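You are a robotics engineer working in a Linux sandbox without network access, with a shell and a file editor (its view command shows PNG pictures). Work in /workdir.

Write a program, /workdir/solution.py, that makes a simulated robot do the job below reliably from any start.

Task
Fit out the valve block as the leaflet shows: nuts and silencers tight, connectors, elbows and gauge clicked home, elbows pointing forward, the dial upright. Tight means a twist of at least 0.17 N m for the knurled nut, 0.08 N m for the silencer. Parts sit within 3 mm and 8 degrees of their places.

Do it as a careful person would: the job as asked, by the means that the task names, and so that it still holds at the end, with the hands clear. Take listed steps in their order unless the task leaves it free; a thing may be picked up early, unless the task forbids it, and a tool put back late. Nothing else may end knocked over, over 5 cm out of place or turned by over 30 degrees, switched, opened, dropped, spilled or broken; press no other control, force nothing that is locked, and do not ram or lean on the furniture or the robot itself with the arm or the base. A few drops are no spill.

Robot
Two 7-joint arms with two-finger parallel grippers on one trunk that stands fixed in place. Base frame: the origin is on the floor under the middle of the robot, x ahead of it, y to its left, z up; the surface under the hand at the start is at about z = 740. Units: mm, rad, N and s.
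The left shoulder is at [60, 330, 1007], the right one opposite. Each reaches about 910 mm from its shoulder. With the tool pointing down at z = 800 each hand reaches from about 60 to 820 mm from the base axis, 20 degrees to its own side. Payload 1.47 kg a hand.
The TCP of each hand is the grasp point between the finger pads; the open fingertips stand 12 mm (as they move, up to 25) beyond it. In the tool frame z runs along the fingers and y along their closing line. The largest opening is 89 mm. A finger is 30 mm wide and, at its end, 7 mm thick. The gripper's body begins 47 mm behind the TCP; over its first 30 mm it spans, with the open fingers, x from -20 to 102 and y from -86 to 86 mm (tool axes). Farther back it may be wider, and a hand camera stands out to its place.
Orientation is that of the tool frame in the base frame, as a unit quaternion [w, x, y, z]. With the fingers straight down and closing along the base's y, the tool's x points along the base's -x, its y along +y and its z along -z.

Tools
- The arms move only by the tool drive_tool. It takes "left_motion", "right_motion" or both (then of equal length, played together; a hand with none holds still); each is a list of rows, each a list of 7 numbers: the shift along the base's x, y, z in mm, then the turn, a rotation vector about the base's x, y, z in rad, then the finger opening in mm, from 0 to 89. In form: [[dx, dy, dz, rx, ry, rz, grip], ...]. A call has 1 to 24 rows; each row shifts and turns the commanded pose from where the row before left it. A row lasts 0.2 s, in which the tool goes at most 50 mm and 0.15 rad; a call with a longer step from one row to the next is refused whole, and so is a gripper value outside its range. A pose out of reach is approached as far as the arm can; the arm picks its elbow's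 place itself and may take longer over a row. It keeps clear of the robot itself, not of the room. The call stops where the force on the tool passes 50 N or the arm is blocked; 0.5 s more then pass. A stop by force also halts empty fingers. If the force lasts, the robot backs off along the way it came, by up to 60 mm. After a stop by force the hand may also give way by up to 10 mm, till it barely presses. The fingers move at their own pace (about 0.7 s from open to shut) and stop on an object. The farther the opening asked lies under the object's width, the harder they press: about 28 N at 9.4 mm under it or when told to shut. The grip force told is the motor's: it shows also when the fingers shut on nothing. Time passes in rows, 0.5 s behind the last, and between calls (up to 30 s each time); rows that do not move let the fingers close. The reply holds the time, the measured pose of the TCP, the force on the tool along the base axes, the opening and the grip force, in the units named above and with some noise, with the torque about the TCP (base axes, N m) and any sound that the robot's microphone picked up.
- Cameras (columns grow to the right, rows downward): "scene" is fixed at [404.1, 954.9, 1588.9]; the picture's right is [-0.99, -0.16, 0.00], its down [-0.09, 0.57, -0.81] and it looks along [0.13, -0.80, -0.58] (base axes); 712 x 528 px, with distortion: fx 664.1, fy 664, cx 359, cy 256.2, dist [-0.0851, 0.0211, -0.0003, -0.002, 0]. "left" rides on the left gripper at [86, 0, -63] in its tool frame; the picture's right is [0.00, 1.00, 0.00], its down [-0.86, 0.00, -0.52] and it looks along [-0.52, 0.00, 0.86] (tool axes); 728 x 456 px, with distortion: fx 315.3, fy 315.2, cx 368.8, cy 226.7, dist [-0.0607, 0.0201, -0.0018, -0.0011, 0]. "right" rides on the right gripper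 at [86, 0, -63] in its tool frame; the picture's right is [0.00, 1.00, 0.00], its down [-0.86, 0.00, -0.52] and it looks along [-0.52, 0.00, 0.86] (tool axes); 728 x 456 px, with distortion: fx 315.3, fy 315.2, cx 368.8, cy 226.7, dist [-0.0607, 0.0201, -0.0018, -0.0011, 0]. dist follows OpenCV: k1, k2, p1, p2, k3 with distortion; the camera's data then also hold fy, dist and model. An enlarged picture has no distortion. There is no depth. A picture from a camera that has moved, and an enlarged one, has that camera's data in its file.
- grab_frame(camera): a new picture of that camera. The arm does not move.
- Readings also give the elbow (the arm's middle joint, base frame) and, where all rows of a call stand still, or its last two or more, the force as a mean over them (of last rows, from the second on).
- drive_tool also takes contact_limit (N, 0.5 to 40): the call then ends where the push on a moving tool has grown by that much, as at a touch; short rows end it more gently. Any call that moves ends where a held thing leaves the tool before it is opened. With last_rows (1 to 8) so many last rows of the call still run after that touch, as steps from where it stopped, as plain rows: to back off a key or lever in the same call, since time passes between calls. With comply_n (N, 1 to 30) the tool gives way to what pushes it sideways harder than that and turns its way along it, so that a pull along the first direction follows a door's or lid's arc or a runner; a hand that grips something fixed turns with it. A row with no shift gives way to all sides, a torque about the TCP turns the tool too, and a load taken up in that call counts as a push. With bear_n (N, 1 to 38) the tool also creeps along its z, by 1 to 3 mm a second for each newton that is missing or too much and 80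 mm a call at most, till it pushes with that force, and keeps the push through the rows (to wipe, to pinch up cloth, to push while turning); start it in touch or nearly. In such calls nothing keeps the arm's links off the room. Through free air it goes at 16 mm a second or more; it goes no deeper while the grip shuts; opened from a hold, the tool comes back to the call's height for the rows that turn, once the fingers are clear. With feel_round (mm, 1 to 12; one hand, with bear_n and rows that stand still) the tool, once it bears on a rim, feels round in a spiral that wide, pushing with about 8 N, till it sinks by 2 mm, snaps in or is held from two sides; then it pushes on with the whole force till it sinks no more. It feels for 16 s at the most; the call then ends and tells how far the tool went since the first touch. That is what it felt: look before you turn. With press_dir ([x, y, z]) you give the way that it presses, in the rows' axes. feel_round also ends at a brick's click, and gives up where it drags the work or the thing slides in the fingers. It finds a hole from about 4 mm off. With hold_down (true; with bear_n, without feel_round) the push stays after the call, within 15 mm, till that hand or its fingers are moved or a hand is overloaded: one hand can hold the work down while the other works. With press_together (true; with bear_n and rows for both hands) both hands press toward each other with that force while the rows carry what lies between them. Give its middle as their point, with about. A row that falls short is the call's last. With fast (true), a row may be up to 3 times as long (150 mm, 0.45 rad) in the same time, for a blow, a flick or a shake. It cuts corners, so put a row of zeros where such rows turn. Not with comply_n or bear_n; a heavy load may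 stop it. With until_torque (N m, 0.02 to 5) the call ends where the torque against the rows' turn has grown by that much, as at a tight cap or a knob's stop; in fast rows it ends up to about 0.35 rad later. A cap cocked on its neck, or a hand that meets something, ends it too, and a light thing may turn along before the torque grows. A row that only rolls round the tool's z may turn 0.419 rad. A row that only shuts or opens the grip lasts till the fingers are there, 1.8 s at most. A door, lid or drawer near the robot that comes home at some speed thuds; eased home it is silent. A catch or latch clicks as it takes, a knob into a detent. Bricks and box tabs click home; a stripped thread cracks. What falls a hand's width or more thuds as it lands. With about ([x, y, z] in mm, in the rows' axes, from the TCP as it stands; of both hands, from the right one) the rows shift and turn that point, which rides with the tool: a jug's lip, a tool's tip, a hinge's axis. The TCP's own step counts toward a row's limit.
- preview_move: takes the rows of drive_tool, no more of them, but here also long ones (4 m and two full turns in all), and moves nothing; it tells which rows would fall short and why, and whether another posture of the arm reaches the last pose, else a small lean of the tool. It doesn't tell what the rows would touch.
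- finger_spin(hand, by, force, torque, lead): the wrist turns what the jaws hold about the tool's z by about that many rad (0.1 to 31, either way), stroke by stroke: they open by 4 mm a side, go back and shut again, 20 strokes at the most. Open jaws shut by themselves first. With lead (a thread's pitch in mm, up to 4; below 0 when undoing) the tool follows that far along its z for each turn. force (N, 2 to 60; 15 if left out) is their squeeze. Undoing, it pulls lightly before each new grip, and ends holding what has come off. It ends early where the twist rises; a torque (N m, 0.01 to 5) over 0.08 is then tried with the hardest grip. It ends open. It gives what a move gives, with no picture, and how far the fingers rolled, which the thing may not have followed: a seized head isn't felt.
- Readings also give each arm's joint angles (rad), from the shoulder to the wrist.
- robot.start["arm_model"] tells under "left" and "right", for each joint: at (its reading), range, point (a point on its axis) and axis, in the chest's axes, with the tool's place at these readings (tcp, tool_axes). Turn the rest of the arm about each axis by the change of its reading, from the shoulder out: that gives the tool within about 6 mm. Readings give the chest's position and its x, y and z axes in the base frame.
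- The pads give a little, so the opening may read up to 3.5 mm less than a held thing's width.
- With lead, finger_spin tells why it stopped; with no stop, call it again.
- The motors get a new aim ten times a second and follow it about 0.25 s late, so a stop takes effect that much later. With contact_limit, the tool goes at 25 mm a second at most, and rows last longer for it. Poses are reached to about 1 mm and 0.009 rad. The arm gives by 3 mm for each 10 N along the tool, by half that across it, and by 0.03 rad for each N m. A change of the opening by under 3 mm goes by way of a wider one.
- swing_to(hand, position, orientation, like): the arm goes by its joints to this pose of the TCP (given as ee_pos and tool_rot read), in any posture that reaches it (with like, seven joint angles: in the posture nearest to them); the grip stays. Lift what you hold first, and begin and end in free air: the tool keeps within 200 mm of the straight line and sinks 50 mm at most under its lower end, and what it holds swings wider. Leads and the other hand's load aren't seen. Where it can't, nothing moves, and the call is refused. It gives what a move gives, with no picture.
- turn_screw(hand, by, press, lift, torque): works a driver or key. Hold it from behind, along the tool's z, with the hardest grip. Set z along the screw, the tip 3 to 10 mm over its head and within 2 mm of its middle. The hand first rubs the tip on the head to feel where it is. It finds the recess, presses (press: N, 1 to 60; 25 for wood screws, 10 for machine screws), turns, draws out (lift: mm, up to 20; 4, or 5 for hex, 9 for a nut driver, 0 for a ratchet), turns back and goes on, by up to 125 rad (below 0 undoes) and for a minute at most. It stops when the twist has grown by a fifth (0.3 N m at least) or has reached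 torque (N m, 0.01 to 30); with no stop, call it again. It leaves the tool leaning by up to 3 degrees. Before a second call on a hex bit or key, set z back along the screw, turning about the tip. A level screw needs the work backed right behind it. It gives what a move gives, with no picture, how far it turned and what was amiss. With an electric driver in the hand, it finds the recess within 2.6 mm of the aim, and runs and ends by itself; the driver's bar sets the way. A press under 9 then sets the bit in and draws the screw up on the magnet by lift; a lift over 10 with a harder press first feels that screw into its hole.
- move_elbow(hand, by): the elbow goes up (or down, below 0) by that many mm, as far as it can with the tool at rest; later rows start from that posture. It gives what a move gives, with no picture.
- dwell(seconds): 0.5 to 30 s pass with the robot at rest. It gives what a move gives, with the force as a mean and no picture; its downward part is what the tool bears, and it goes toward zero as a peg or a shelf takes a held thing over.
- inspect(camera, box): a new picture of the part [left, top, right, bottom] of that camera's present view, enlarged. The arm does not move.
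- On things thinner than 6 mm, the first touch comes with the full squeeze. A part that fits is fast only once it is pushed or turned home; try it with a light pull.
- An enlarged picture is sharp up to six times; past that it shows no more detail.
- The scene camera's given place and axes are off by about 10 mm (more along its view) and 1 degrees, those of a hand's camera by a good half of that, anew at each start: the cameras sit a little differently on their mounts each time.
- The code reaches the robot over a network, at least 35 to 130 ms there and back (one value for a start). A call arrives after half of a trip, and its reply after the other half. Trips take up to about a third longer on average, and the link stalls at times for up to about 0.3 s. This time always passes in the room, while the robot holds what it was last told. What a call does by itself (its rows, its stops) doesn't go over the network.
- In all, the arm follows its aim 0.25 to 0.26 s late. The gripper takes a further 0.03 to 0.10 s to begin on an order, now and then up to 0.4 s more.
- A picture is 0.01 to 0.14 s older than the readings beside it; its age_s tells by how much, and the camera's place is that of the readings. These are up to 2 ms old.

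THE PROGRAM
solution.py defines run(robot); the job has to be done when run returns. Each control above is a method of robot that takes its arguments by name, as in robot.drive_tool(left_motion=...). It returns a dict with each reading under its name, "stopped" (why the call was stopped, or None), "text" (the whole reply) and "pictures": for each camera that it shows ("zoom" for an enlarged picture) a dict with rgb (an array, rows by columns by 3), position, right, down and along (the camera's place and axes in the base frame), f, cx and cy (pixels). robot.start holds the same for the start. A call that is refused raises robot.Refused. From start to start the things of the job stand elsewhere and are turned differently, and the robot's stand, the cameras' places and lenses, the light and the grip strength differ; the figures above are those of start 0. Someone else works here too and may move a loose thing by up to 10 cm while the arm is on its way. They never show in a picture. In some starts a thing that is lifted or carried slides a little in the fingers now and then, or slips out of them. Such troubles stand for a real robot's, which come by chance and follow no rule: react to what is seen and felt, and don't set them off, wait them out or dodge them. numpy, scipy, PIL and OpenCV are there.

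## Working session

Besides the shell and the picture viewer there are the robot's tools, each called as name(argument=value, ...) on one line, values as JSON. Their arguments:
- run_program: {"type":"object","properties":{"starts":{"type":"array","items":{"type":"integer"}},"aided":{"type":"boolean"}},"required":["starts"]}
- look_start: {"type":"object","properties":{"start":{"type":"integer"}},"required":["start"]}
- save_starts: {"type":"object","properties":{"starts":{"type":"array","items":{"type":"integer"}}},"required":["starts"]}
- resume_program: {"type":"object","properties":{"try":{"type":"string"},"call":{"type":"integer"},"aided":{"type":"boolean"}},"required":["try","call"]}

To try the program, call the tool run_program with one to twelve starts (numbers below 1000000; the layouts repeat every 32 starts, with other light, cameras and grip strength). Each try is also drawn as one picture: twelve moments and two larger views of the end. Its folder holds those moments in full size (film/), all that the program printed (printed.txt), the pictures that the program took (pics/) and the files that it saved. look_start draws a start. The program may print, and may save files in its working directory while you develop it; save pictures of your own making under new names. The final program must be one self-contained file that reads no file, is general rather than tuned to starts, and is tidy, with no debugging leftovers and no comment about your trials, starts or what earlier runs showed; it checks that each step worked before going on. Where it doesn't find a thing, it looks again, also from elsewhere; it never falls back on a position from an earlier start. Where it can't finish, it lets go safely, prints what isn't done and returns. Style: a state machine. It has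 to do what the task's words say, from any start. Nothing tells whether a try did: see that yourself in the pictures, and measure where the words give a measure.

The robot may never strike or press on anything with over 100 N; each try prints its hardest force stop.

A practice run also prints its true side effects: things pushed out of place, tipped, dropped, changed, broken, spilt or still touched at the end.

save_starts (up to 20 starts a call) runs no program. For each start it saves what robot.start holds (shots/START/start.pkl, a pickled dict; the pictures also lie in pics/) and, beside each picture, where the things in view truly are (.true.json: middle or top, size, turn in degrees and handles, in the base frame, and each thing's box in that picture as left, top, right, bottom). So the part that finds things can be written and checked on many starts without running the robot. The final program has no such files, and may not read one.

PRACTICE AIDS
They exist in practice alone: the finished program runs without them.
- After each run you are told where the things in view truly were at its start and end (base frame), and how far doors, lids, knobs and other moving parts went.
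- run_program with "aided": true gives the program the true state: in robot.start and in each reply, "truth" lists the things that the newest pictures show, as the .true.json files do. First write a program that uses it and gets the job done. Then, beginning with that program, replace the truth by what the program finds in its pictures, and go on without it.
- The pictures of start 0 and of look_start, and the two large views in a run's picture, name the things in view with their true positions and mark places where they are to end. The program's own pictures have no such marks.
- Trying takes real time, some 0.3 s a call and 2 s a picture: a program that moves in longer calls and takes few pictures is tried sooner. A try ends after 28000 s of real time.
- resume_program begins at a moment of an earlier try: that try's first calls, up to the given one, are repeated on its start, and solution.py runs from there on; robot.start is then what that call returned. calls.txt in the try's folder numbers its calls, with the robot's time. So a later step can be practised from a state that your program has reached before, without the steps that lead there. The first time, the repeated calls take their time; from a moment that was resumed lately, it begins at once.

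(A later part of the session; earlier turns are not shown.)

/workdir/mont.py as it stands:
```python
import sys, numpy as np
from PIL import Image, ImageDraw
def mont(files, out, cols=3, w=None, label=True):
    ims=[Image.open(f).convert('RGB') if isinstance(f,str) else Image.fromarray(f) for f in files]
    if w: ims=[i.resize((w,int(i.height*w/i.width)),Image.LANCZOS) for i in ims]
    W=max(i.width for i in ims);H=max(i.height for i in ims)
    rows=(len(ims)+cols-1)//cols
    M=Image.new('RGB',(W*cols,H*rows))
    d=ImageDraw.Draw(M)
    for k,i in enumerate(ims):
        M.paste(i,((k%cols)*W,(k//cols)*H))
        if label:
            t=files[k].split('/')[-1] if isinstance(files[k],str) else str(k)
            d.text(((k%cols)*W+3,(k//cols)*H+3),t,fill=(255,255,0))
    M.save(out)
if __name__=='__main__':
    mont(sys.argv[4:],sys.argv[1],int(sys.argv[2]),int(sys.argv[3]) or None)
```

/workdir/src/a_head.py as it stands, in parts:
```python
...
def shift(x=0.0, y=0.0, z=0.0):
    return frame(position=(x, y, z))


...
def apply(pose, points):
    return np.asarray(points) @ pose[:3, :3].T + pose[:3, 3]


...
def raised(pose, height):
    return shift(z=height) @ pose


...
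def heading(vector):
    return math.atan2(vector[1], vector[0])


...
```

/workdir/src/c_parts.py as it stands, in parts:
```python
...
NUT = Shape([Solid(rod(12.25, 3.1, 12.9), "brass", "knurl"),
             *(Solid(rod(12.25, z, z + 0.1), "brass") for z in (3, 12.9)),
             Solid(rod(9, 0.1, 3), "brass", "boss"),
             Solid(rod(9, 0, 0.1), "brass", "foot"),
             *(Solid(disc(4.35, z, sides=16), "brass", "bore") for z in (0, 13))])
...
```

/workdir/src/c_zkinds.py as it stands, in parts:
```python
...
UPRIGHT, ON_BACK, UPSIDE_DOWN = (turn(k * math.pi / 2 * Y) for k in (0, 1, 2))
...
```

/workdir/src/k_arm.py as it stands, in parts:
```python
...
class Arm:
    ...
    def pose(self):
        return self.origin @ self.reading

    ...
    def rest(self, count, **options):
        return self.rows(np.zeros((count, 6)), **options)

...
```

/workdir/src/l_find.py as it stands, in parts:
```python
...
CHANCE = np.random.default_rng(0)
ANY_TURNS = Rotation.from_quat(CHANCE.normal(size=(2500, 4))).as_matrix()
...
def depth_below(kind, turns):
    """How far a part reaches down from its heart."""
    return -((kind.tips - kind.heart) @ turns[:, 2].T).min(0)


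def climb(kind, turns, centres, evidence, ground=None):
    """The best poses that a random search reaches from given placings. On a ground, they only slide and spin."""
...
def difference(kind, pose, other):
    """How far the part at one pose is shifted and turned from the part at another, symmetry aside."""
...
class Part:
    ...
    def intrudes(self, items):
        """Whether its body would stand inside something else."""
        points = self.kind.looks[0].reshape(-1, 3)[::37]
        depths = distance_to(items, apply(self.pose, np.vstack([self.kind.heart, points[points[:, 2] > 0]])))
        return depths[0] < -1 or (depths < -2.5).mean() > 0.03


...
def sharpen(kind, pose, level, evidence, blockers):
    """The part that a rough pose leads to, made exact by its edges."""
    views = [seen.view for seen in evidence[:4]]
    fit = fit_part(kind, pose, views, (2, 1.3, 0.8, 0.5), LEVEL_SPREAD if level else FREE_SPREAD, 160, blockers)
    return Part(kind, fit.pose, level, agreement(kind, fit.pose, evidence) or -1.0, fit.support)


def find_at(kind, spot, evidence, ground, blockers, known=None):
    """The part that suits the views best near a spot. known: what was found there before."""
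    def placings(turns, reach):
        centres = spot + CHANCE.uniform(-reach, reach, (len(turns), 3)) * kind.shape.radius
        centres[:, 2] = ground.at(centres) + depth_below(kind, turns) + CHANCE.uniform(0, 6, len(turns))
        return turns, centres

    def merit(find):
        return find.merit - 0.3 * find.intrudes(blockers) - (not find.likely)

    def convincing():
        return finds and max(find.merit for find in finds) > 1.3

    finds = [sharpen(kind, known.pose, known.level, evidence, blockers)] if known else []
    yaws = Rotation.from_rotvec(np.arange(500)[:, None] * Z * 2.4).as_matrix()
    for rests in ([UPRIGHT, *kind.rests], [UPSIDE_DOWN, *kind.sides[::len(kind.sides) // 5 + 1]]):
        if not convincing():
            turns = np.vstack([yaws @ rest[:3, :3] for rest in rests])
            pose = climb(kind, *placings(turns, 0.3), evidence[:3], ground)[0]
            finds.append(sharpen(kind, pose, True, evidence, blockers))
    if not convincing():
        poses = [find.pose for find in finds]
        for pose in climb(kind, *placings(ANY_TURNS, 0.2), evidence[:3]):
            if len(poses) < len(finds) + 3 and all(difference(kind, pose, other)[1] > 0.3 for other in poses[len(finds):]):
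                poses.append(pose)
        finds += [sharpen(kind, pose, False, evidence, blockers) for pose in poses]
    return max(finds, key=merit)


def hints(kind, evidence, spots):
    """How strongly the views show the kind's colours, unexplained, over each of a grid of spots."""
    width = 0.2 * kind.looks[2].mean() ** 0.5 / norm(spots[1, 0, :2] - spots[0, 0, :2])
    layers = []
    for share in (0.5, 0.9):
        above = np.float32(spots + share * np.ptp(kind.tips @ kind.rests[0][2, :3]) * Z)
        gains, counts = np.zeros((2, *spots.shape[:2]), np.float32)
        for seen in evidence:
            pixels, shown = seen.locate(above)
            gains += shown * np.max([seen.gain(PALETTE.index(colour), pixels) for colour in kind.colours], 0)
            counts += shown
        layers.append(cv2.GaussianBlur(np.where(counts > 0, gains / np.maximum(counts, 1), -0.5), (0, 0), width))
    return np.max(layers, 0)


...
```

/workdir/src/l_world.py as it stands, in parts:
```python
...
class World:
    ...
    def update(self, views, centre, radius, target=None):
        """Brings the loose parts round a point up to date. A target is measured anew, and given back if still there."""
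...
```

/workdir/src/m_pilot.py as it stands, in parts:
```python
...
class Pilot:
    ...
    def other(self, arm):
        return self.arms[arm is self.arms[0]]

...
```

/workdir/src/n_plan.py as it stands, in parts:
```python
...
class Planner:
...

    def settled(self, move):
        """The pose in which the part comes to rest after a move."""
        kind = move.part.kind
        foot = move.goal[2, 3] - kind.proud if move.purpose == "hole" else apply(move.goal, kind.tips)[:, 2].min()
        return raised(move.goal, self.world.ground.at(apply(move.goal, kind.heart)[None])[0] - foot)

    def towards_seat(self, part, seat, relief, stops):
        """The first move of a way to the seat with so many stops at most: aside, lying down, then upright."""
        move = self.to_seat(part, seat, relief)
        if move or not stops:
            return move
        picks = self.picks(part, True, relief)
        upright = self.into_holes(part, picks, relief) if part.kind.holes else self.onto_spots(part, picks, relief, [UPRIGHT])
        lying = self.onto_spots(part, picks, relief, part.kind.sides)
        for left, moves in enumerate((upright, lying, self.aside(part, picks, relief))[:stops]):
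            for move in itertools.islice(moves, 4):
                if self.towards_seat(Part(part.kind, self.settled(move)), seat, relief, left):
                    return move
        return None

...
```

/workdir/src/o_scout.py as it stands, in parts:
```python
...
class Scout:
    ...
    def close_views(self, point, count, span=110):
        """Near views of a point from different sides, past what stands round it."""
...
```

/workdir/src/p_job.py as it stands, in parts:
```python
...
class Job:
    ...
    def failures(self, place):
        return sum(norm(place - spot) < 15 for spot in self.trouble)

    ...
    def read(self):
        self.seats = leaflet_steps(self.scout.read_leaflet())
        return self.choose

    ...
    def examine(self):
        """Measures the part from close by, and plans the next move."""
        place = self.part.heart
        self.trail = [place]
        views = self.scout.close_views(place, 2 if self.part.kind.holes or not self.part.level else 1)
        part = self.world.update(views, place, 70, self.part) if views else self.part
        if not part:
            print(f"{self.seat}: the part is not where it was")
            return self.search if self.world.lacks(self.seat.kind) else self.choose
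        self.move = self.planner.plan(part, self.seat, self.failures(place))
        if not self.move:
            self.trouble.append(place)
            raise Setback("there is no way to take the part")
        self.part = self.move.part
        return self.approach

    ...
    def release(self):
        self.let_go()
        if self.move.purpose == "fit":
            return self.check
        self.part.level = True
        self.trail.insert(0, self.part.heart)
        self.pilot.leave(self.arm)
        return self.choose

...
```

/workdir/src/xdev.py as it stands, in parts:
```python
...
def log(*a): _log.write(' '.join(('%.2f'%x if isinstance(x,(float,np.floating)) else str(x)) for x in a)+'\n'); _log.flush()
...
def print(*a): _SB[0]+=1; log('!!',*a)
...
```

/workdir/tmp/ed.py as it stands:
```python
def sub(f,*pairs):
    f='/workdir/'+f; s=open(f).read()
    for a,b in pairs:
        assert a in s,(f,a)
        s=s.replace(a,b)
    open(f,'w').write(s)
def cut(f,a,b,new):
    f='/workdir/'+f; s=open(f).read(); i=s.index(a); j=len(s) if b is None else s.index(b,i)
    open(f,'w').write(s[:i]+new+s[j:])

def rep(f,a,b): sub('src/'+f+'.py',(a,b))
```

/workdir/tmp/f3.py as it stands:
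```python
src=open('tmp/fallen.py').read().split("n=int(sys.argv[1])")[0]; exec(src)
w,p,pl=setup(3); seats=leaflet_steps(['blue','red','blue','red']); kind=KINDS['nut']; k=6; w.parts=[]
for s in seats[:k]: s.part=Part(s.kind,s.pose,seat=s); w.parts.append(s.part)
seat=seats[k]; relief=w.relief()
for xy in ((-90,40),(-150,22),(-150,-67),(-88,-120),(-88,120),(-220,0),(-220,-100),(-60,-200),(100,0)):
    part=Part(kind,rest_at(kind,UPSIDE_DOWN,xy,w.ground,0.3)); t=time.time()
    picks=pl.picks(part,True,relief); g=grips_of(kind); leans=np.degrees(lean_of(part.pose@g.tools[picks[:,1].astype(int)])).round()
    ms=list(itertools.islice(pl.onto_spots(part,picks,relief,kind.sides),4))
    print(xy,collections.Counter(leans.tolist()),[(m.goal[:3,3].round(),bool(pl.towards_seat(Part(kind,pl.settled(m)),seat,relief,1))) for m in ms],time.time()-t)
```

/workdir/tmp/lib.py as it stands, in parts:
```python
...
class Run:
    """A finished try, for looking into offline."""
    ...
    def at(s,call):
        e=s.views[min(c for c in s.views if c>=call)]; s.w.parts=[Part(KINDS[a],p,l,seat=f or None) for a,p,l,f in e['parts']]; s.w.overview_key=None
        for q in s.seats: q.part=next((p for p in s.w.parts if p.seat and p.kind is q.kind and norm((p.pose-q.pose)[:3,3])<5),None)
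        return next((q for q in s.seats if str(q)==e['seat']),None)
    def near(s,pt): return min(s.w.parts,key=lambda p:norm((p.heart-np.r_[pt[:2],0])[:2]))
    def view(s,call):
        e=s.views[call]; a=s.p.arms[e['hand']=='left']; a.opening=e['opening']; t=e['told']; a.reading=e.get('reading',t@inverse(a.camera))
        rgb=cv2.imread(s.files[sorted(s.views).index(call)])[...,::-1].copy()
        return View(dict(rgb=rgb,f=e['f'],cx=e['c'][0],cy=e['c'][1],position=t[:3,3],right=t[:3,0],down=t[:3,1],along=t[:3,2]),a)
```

View /workdir/tmp/m.png

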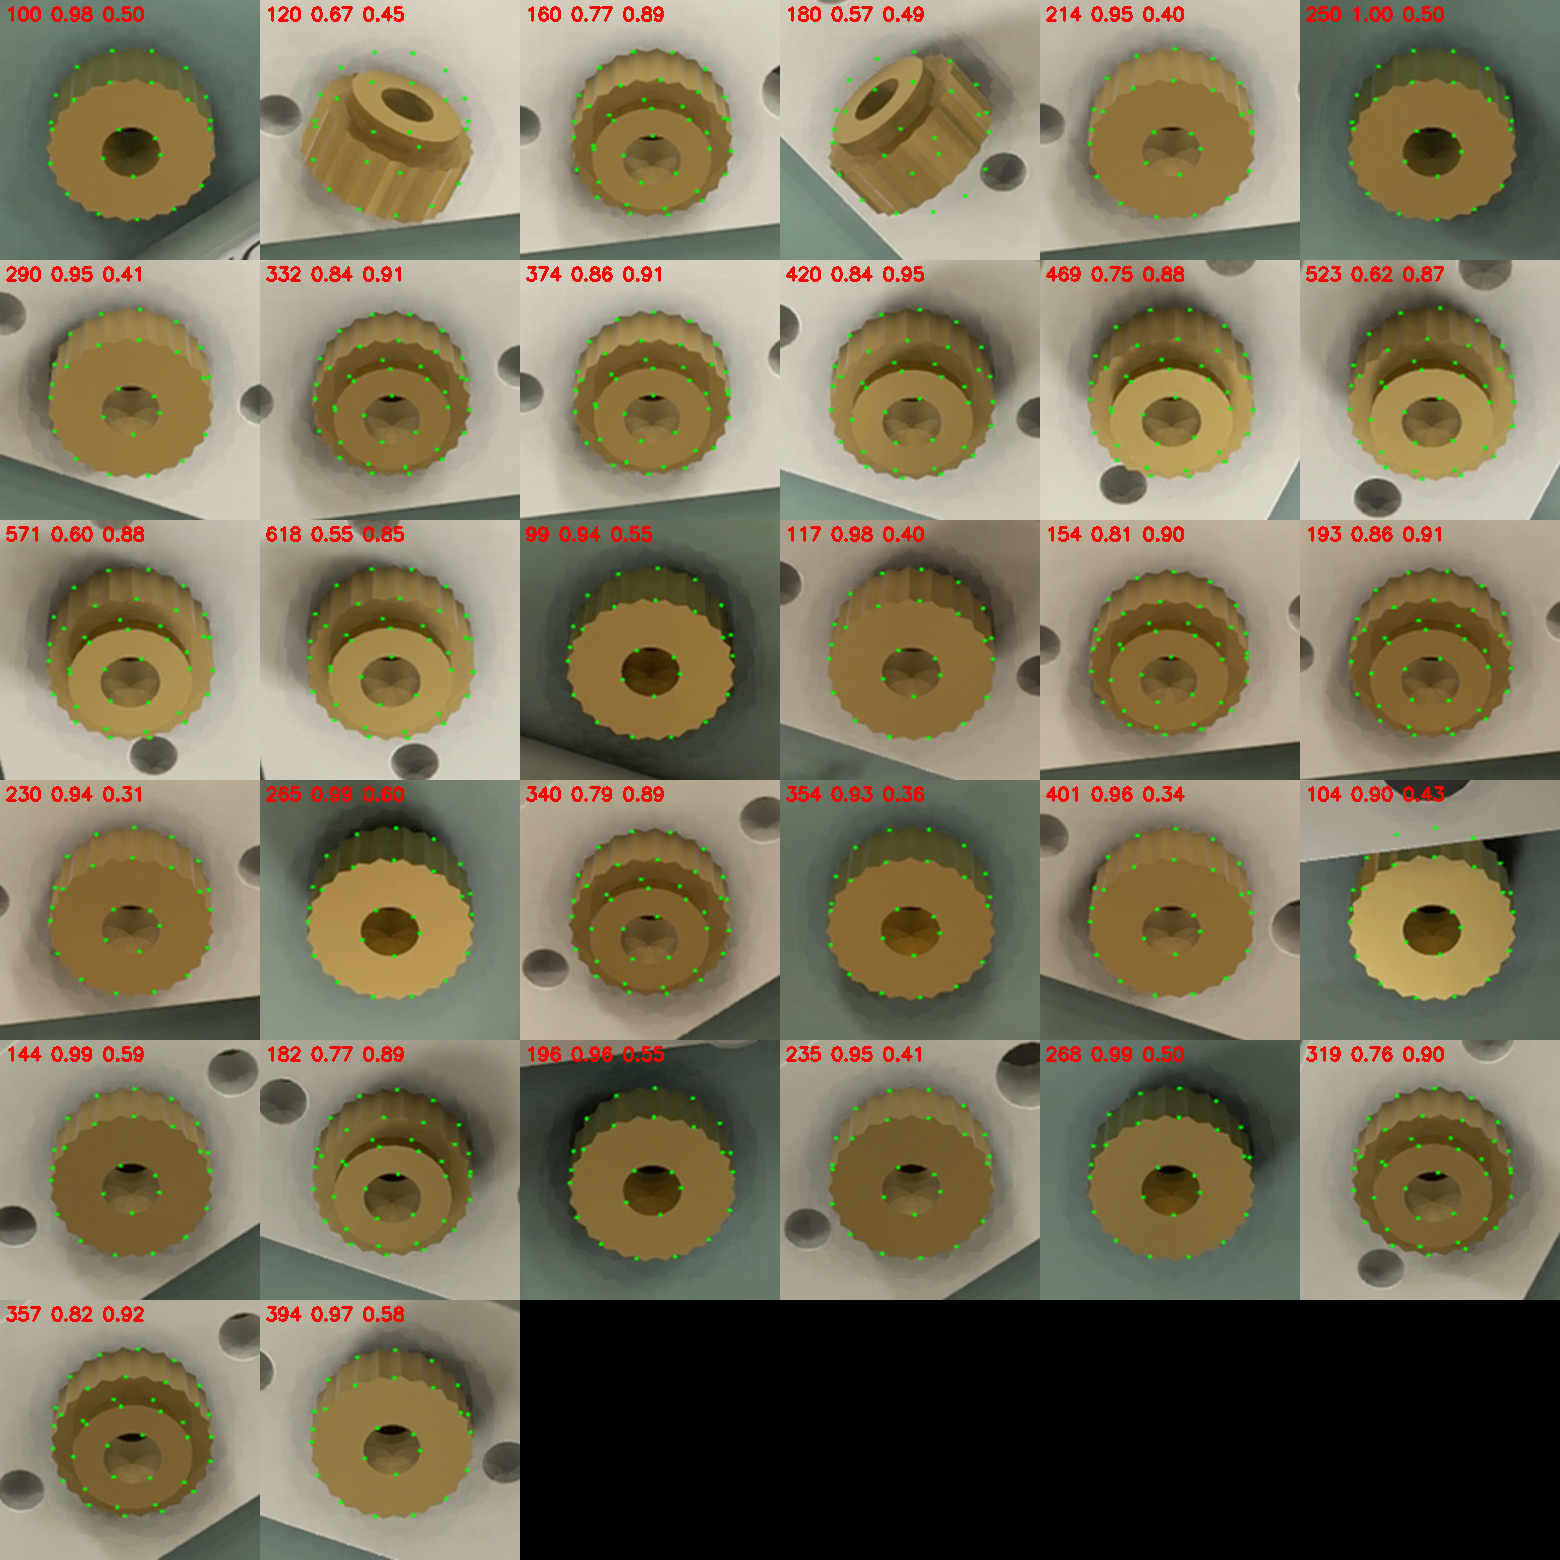

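```bash
cd /workdir; cat > /tmp/e1.py <<'E'
exec(open('/workdir/tmp/ed.py').read())
rep('l_find','''        return find.merit - 0.3 * find.intrudes(blockers) - (not find.likely)
''','''        boss_up = kind.shape is NUT and find.pose[2, 2] < -0.98 and find.support > 0.75
        return find.merit + 0.2 * boss_up - 0.3 * find.intrudes(blockers) - (not find.likely)
''')
rep('l_find','''    for rests in ([UPRIGHT, *kind.rests], [UPSIDE_DOWN, *kind.sides[::len(kind.sides) // 5 + 1]]):
        if not convincing():
''','''    for rests in ([UPRIGHT, *kind.rests], [UPSIDE_DOWN], kind.sides[::len(kind.sides) // 5 + 1]):
        if kind.shape is NUT or not convincing():       # a nut looks much alike however it lies
''')
E
python3 /tmp/e1.py; cat > tmp/n4.py <<'E'
exec(open('/workdir/tmp/lib.py').read())
want=sys.argv[1]
for d in sys.argv[2:]:
  r=Run(d); L=open(r.d+'/log.txt').read().split('\n'); calls=[]; out=[]
  for l in L:
    if l.startswith('# examine'): calls=[]; mine=want in l
    if l.startswith('    pic'): calls.append(int(l.split()[1])); at=np.array(l.split('[')[2].split(']')[0].split(),float)
    if l.startswith('  part') and mine and calls:
        r.at(calls[0]); vs=[r.view(c) for c in calls]; part=r.near(at)
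        if want not in part.kind.name: continue
        p=r.w.update(vs,at,70,part); old=l.split('tilt ')[1].split()[0]
        out.append('%d:%s>%s'%(calls[0],old,'%.0f%s(%.2f)'%(np.degrees(np.arccos(np.clip(p.pose[2,2],-1,1))),'' if p.level else '~',p.support) if p else None))
  print(d,' '.join(out),flush=True)
E
(python3 tmp/n4.py nut 028_start2 026_start42 026_start39 > tmp/o1 2>&1 & python3 tmp/n4.py nut 028_start6 028_start8 026_start32 026_start34 026_start36 026_start37 026_start38 026_start43 > tmp/o2 2>&1; wait); cat tmp/o1 tmp/o2
```

```text
028_start2 100:0>0(0.98) 120:0>90(0.91) 131:29>6~(0.62) 139:90>85~(0.63) 160:0>180(0.92) 180:0>88~(0.74) 192:90>None 214:0>0(0.95) 250:0>0(1.00) 269:90>88~(0.96) 290:0>0(0.97) 314:88>88~(1.00) 332:0>180(0.89) 353:89>87~(0.78) 374:0>180(0.87) 420:0>180(0.90) 469:0>180(0.89) 523:0>180(0.87) 571:0>180(0.88) 618:0>180(0.85)
026_start42 331:0>0(0.98) 371:0>0(0.94) 404:0>0(0.98) 444:0>0(0.97) 462:0>0(0.93) 479:91>91~(0.96) 494:0>0(0.98) 529:180>180(0.90) 545:180>180(0.86) 558:177>180(0.93) 571:180>180(0.87) 586:0>180(0.94) 635:0>179~(0.88) 675:1>0~(0.82) 714:1>1~(0.82) 754:1>1~(0.85) 792:1>1~(0.80) 831:2>1~(0.73)
026_start39 212:0>0(0.88) 251:0>0(0.96) 285:0>0(0.99) 320:0>0(0.96) 339:0>0(0.97) 356:92>90(0.95) 375:53>53~(0.89) 395:0>0(0.96)
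028_start6 99:0>0(0.93) 117:0>0(0.95) 135:90>90(0.93) 154:0>180(0.93) 175:90>90(0.91) 193:0>180(0.93) 211:89>0(0.64) 230:0>0(0.96) 265:0>0(0.99) 284:88>90(0.96) 301:88>88(0.87) 319:90>90(0.86) 340:0>180(0.88) 354:0>0(0.93) 380:90>89~(0.90) 401:0>0(0.96)
028_start8 104:0>0(1.00) 125:93>90(0.91) 144:0>0(0.99) 164:90>90(0.85) 182:0>180(0.91) 196:0>0(0.96) 216:90>89~(0.90) 235:0>0(0.93) 268:0>0(0.99) 290:89>89~(0.95) 299:90>90~(0.89) 319:0>180(0.92) 338:90>88~(0.78) 357:0>180(0.89) 376:89>89~(0.66) 394:0>0(0.97)
026_start32 283:0>0(0.97) 317:0>0(0.97) 352:0>0(1.00) 371:0>0(0.92) 406:0>0(0.96) 424:0>0(0.96)
026_start34 264:0>0(1.00) 298:0>0(0.96) 335:0>0(1.00) 372:0>0(0.98)
026_start36 301:0>0(0.93) 332:0>0(1.00) 372:0>0(1.00) 408:0>0(0.99)
026_start37 240:0>0(0.96) 273:0>0(0.97) 306:0>0(0.94) 326:0>0(0.97) 359:0>0(1.00) 378:0>0(0.94)
026_start38 224:0>0(0.97) 258:0>0(0.93) 294:0>0(0.99) 329:0>0(0.93) 347:0>0(0.92)
026_start43 213:0>0(0.97) 246:0>0(0.97) 282:0>0(0.93) 319:0>0(1.00) 338:0>0(0.95)
```

```bash
cd /workdir; cat > /tmp/e1.py <<'E'
exec(open('/workdir/tmp/ed.py').read())
cut('src/l_find.py','def find_at(','def hints(','''def distinct(kind, poses, count):
    """The first so many of some poses that are turned apart from each other."""
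    kept = []
    for pose in poses:
        if len(kept) < count and all(difference(kind, pose, other)[1] > 0.3 for other in kept):
            kept.append(pose)
    return kept


def find_at(kind, spot, evidence, ground, blockers, known=None):
    """The part that suits the views best near a spot. known: what was found there before.

    A nut looks much alike however it lies, so every way is tried for it, and each also turned over.
    """
    nut = kind.shape is NUT

    def tries(turns, level, count):
        centres = spot + CHANCE.uniform(-1, 1, (len(turns), 3)) * (0.3 if level else 0.2) * kind.shape.radius
        centres[:, 2] = ground.at(centres) + depth_below(kind, turns) + CHANCE.uniform(0, 6, len(turns))
        poses = distinct(kind, climb(kind, turns, centres, evidence[:3], ground if level else None), count)
        poses += [pose @ shift(*2 * NUT.centre) @ UPSIDE_DOWN for pose in poses if nut]
        return [sharpen(kind, pose, level, evidence, blockers) for pose in poses]

    def merit(find):
        boss_up = nut and find.pose[2, 2] < -0.98 and find.support > 0.75
        return find.merit + 0.2 * boss_up - 0.3 * find.intrudes(blockers) - (not find.likely)

    def convincing():
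        return any(find.merit > 1.3 and find.support > 0.8 * nut for find in finds)

    finds = [sharpen(kind, known.pose, known.level, evidence, blockers)] if known else []
    yaws = Rotation.from_rotvec(np.arange(500)[:, None] * Z * 2.4).as_matrix()
    for rests in ([UPRIGHT, *kind.rests], [UPSIDE_DOWN] * (not nut) + kind.sides[::len(kind.sides) // 5 + 1]):
        if nut or not convincing():
            finds += tries(np.vstack([yaws @ rest[:3, :3] for rest in rests]), True, 3 if nut else 1)
    if not convincing():
        finds += tries(ANY_TURNS, False, 3)
    return max(finds, key=merit)


''')
E
python3 /tmp/e1.py; (python3 tmp/n4.py nut 028_start2 026_start42 026_start39 > tmp/o1 2>&1 & python3 tmp/n4.py nut 028_start6 028_start8 026_start32  > tmp/o2 2>&1; wait); cat tmp/o1 tmp/o2
```

```text
028_start2 100:0>0(0.98) 120:0>0(0.64) 131:29>90(0.92) 139:90>90(0.95) 160:0>180(0.91) 180:0>90(0.95) 192:90>90(0.86) 214:0>0(0.95) 250:0>0(1.00) 269:90>90(0.88) 290:0>0(0.91) 314:88>90(0.90) 332:0>0(0.83) 353:89>90(0.81) 374:0>180(0.88) 420:0>180(0.92) 469:0>179~(0.87) 523:0>180(0.89) 571:0>180(0.93) 618:0>180(0.87)
026_start42 331:0>0(0.98) 371:0>0(0.94) 404:0>0(0.98) 444:0>0(0.97) 462:0>0(0.91) 479:91>91~(0.96) 494:0>0(0.97) 529:180>180(0.93) 545:180>180~(0.92) 558:177>180(0.90) 571:180>180(0.90) 586:0>180(0.94) 635:0>0~(0.84) 675:1>0~(0.82) 714:1>1~(0.82) 754:1>179~(0.88) 792:1>1~(0.77) 831:2>2~(0.70)
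026_start39 212:0>0(0.93) 251:0>0(0.97) 285:0>0(0.99) 320:0>0(0.96) 339:0>0(0.98) 356:92>90(0.95) 375:53>53~(0.89) 395:0>0(0.95)
028_start6 99:0>0(0.93) 117:0>0(0.95) 135:90>90(0.97) 154:0>180(0.91) 175:90>90(0.91) 193:0>180(0.91) 211:89>90(0.88) 230:0>0(0.96) 265:0>0(0.99) 284:88>90(0.97) 301:88>90(0.94) 319:90>90(0.89) 340:0>180(0.88) 354:0>0(0.95) 380:90>90(0.91) 401:0>0(0.97)
028_start8 104:0>0(1.00) 125:93>90(0.90) 144:0>0(0.99) 164:90>90(0.91) 182:0>0(0.69) 196:0>0(0.96) 216:90>90(0.81) 235:0>0(0.97) 268:0>0(0.98) 290:89>90(0.68) 299:90>90(0.89) 319:0>180(0.90) 338:90>90(0.88) 357:0>180(0.92) 376:89>90(0.96) 394:0>0(0.97)
026_start32 283:0>0(0.97) 317:0>0(0.97) 352:0>0(1.00) 371:0>0(0.91) 406:0>0(0.96) 424:0>0(0.94)
```

```bash
cd /workdir; cat > /tmp/e1.py <<'E'
exec(open('/workdir/tmp/ed.py').read())
rep('l_find','''        poses += [pose @ shift(*2 * NUT.centre) @ UPSIDE_DOWN for pose in poses if nut]
        return [sharpen(kind, pose, level, evidence, blockers) for pose in poses]
''','''        found = [sharpen(kind, pose, level, evidence, blockers) for pose in poses]
        return found + [sharpen(kind, find.pose @ shift(*2 * NUT.centre) @ UPSIDE_DOWN, level, evidence, blockers)
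                        for find in found if nut]
''')
E
python3 /tmp/e1.py; cat > tmp/n5.py <<'E'
exec(open('/workdir/tmp/lib.py').read())
_s=sharpen; ims=[]
def sharpen(kind,pose,level,ev,bl):
    f=_s(kind,pose,level,ev,bl); print('   %4.0f %4.0f'%(np.degrees(np.arccos(np.clip(f.pose[2,2],-1,1))),np.degrees(heading(f.pose[:3,2]))),level,apply(pose,kind.heart),f.heart,'%.2f %.2f %.2f'%(f.agreement,f.support,f.merit)); return f
for a in sys.argv[1:]:
    d,c=a.split(':'); r=Run(d); c=int(c); r.at(c); v=r.view(c); L=[l for l in open(r.d+'/log.txt') if l.startswith('    pic %d '%c)][0]; at=np.array(L.split('[')[2].split(']')[0].split(),float); print(a,at)
    p=r.w.update([v],at,70,r.near(at))
E
python3 tmp/n5.py 028_start2:120 028_start2:332 028_start8:182 028_start8:290
```

```text
028_start2:120 [-150.   22.    4.]
     90  -36 True [-149.92   22.45    4.47] [-150.12   21.47    4.48] 0.62 0.42 0.89
      0  117 True [-145.84   18.51   -2.75] [-146.53   18.38   -2.75] 0.70 0.50 1.12
    180  -84 True [-146.51   18.37   -4.25] [-146.25   18.25   -4.19] 0.58 0.55 0.99
     90  -16 True [-149.93   17.9     2.24] [-149.53   18.09    2.23] 0.91 0.42 1.07
     90  -32 True [-148.64   18.19    2.24] [-149.07   18.52    2.27] 0.80 0.91 1.49
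     90  148 True [-147.55   17.32    2.23] [-147.86   17.81    2.28] 0.76 0.75 1.31
     90  167 True [-150.96   18.51    2.25] [-149.83   18.51    2.28] 0.65 0.46 0.95
     90  144 True [-150.34   19.31    2.29] [-149.02   18.4     2.36] 0.77 0.46 1.03
     90  -34 True [-146.6    17.02    2.27] [-147.39   17.55    2.26] 0.61 0.47 0.93
028_start2:332 [-150.  -22.    7.]
    180   39 True [-150.35  -22.1     7.09] [-150.75  -21.73    7.06] 0.26 0.56 0.82
      0  -12 True [-151.86  -22.22   -2.75] [-151.62  -21.41   -2.92] 0.86 0.84 1.56
    180 -144 True [-151.63  -21.39   -4.41] [-150.08  -21.55   -4.38] 0.76 0.89 1.45
     90  141 True [-155.19  -21.59    2.27] [-154.18  -21.52    2.27] 0.86 0.48 1.10
     90   -1 True [-154.51  -21.43    2.24] [-154.74  -21.5     2.23] 0.85 0.57 1.18
     90  169 True [-154.63  -20.83    2.27] [-154.68  -20.82    2.28] 0.88 0.51 1.14
     90  -35 True [-153.02  -22.46    2.26] [-152.99  -21.84    2.26] 0.67 0.40 0.90
     90 -177 True [-156.23  -21.48    2.24] [-155.88  -21.61    2.25] 0.61 0.44 0.90
     90  -11 True [-153.21  -21.1     2.27] [-153.79  -21.12    2.24] 0.67 0.51 1.01
028_start8:182 [-149.  -22.    2.]
    180  111 True [-149.41  -21.67    1.61] [-149.74  -20.64    1.65] 0.47 0.44 0.82
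      0  166 True [-150.88  -19.95   -2.75] [-151.49  -19.73   -2.91] 0.78 0.82 1.49
    180   54 True [-151.5   -19.71   -4.4 ] [-152.98  -20.31   -4.37] 0.80 0.90 1.48
     90  -12 True [-148.84  -18.7     2.27] [-149.44  -18.85    2.31] 0.94 0.51 1.17
     90 -156 True [-149.44  -18.49    2.24] [-149.17  -18.36    2.24] 0.86 0.48 1.10
     90   16 True [-149.71  -19.21    2.27] [-150.39  -19.32    2.26] 0.83 0.47 1.07
     90  170 True [-150.9   -18.55    2.3 ] [-150.92  -18.56    2.3 ] 0.61 0.48 0.94
     90   25 True [-147.8   -17.76    2.25] [-147.74  -18.18    2.23] 0.79 0.47 1.04
     90 -163 True [-151.82  -19.75    2.25] [-151.44  -19.61    2.23] 0.53 0.49 0.91
028_start8:290 [-150.   67.    4.]
     90   32 True [-150.22   67.1     3.63] [-149.64   67.94    3.68] 0.70 0.46 0.97
      0 -153 True [-145.21   68.55   -2.75] [-145.34   68.4    -2.76] 0.59 0.59 1.15
    180 -101 True [-145.32   68.39   -4.25] [-144.99   68.32   -4.22] 0.32 0.54 0.83
     90 -155 True [-147.61   69.15    2.27] [-147.14   68.9     2.28] 0.80 0.59 1.17
     90   13 True [-147.13   68.16    2.22] [-147.6    68.93    2.21] 0.76 0.51 1.06
     90 -135 True [-146.22   67.97    2.27] [-146.89   68.32    2.26] 0.76 0.52 1.08
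     90   25 True [-145.79   69.52    2.27] [-146.36   69.43    2.26] 0.62 0.52 0.99
     90 -167 True [-149.05   68.6     2.22] [-148.42   68.37    2.22] 0.63 0.51 0.98
     90   43 True [-145.84   69.38    2.25] [-146.59   69.22    2.25] 0.72 0.54 1.07
     44   50 False [-142.06   67.89   -5.99] [-144.34   68.34   -2.83] 0.82 0.62 1.11
     81 -129 False [-143.35   68.67   -3.87] [-143.41   69.05   -3.92] 0.81 0.50 0.98
     91 -150 False [-145.22   70.83   -0.53] [-145.92   69.38    1.01] 0.74 0.63 1.07
    142 -130 False [-145.02   67.54   -3.9 ] [-144.41   68.44   -2.53] 0.67 0.41 0.81
     98   51 False [-142.49   70.19   -4.17] [-142.62   70.09   -4.3 ] 0.48 0.44 0.73
     87   29 False [-144.63   70.13    1.05] [-145.11   69.75    1.93] 0.57 0.55 0.90
```

```bash
cd /workdir; cat > /tmp/e1.py <<'E'
exec(open('/workdir/tmp/ed.py').read())
cut('src/n_plan.py','    def settled(','    def towards_seat(','''    def settled(self, move, pose):
        """Where the part of a move comes to rest, if it is let go at a pose."""
        kind = move.part.kind
        foot = pose[2, 3] - kind.proud if move.purpose == "hole" else apply(pose, kind.tips)[:, 2].min()
        return raised(pose, self.world.ground.at(apply(pose, kind.heart)[None])[0] - foot)

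''')
rep('n_plan','self.settled(move)','self.settled(move, move.goal)')
rep('p_job','''        self.part.level = True
''','''        self.part.pose, self.part.level = self.planner.settled(self.move, self.part.pose), True
''')
rep('p_job','''        views = self.scout.close_views(place, 2 if self.part.kind.holes or not self.part.level else 1)
''','''        plain = self.part.level and self.part.pose[2, 2] > 0.99 and not self.part.kind.holes and not self.failures(place)
        views = self.scout.close_views(place, 1 if plain else 2)
''')
E
python3 /tmp/e1.py; sed -i 's/pl.settled(m)/pl.settled(m,m.goal)/' tmp/fallen.py tmp/f3.py; (python3 tmp/n4.py nut 028_start2 026_start42 026_start39 > tmp/o1 2>&1 & python3 tmp/n4.py nut 028_start6 028_start8 026_start32  > tmp/o2 2>&1; wait); cat tmp/o1 tmp/o2; cat tmp/all.sh; time sh tmp/all.sh 2>&1 | tail -30
```

```text
028_start2 100:0>0(0.98) 120:0>0(0.64) 131:29>90(0.92) 139:90>90(0.95) 160:0>180(0.90) 180:0>90(0.95) 192:90>90(0.86) 214:0>0(0.95) 250:0>0(1.00) 269:90>90(0.88) 290:0>0(0.91) 314:88>90(0.88) 332:0>180(0.89) 353:89>90(0.82) 374:0>180(0.92) 420:0>180(0.94) 469:0>180(0.84) 523:0>180(0.89) 571:0>180(0.94) 618:0>180(0.90)
026_start42 331:0>0(0.95) 371:0>0(0.95) 404:0>0(0.95) 444:0>0(0.98) 462:0>0(0.90) 479:91>91~(0.90) 494:0>0(0.97) 529:180>180(0.92) 545:180>180(0.92) 558:177>180(0.92) 571:180>180(0.93) 586:0>180(0.96) 635:0>180(0.95) 675:1>0~(0.82) 714:1>1~(0.82) 754:1>0~(0.82) 792:1>179~(0.89) 831:2>2~(0.70)
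026_start39 212:0>0(0.88) 251:0>0(0.96) 285:0>0(0.99) 320:0>0(0.97) 339:0>0(0.97) 356:92>90(0.94) 375:53>53~(0.89) 395:0>0(0.96)
028_start6 99:0>0(0.93) 117:0>0(0.95) 135:90>90(0.97) 154:0>180(0.93) 175:90>90(0.89) 193:0>180(0.92) 211:89>90~(0.92) 230:0>0(0.96) 265:0>0(0.98) 284:88>90(0.95) 301:88>90(0.92) 319:90>90(0.89) 340:0>180(0.90) 354:0>0(0.94) 380:90>90(0.91) 401:0>0(0.97)
028_start8 104:0>0(1.00) 125:93>90(0.89) 144:0>0(0.98) 164:90>90(0.91) 182:0>180(0.91) 196:0>0(0.96) 216:90>90(0.92) 235:0>0(0.96) 268:0>0(0.99) 290:89>90(0.86) 299:90>90(0.91) 319:0>180(0.90) 338:90>90(0.91) 357:0>180(0.89) 376:89>89~(0.95) 394:0>0(0.97)
026_start32 283:0>0(0.97) 317:0>0(0.97) 352:0>0(1.00) 371:0>0(0.92) 406:0>0(1.00) 424:0>0(0.96)
(python3 tmp/det.py 0 2 3 4 5 > tmp/o1 2>&1 & python3 tmp/det.py 6 7 8 9 10 11 > tmp/o2 2>&1; wait); cat tmp/o1 tmp/o2
0 1.8 17.4  |coi |gau |nut |red |blu 46/63~99 |sil |con
2 1.8 11.9  |coi |gau |nut |red 55/91~102 |blu |sil |con
3 1.8 11.8  |coi |gau |nut |red |blu 66/89~79 |sil |con
4 1.7 10.9  |coi |gau |nut |red |blu |sil |con
5 1.9 13.6  |coi |gau |nut |red 23/76=89 |blu |sil |con
6 1.9 15.2  |coi |gau 85/93~51 |nut |red |blu |sil 78/75~1 |con
7 1.9 9.6  |coi |gau |nut |red 67/86~104 |blu |sil |con
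8 1.7 11.4  |coi |gau |nut |red |blu |sil |con
9 1.9 9.9  |coi |gau |nut |red |blu 57/78~93 |sil |con
10 2.0 13.2  |coi |gau |nut |red |blu 64/87~73 |sil 89/91~47 |con
11 2.2 14.9  |coi |gau |nut |red |blu |sil |con
real	1m28.898s
user	2m43.720s
sys	0m0.956s
```

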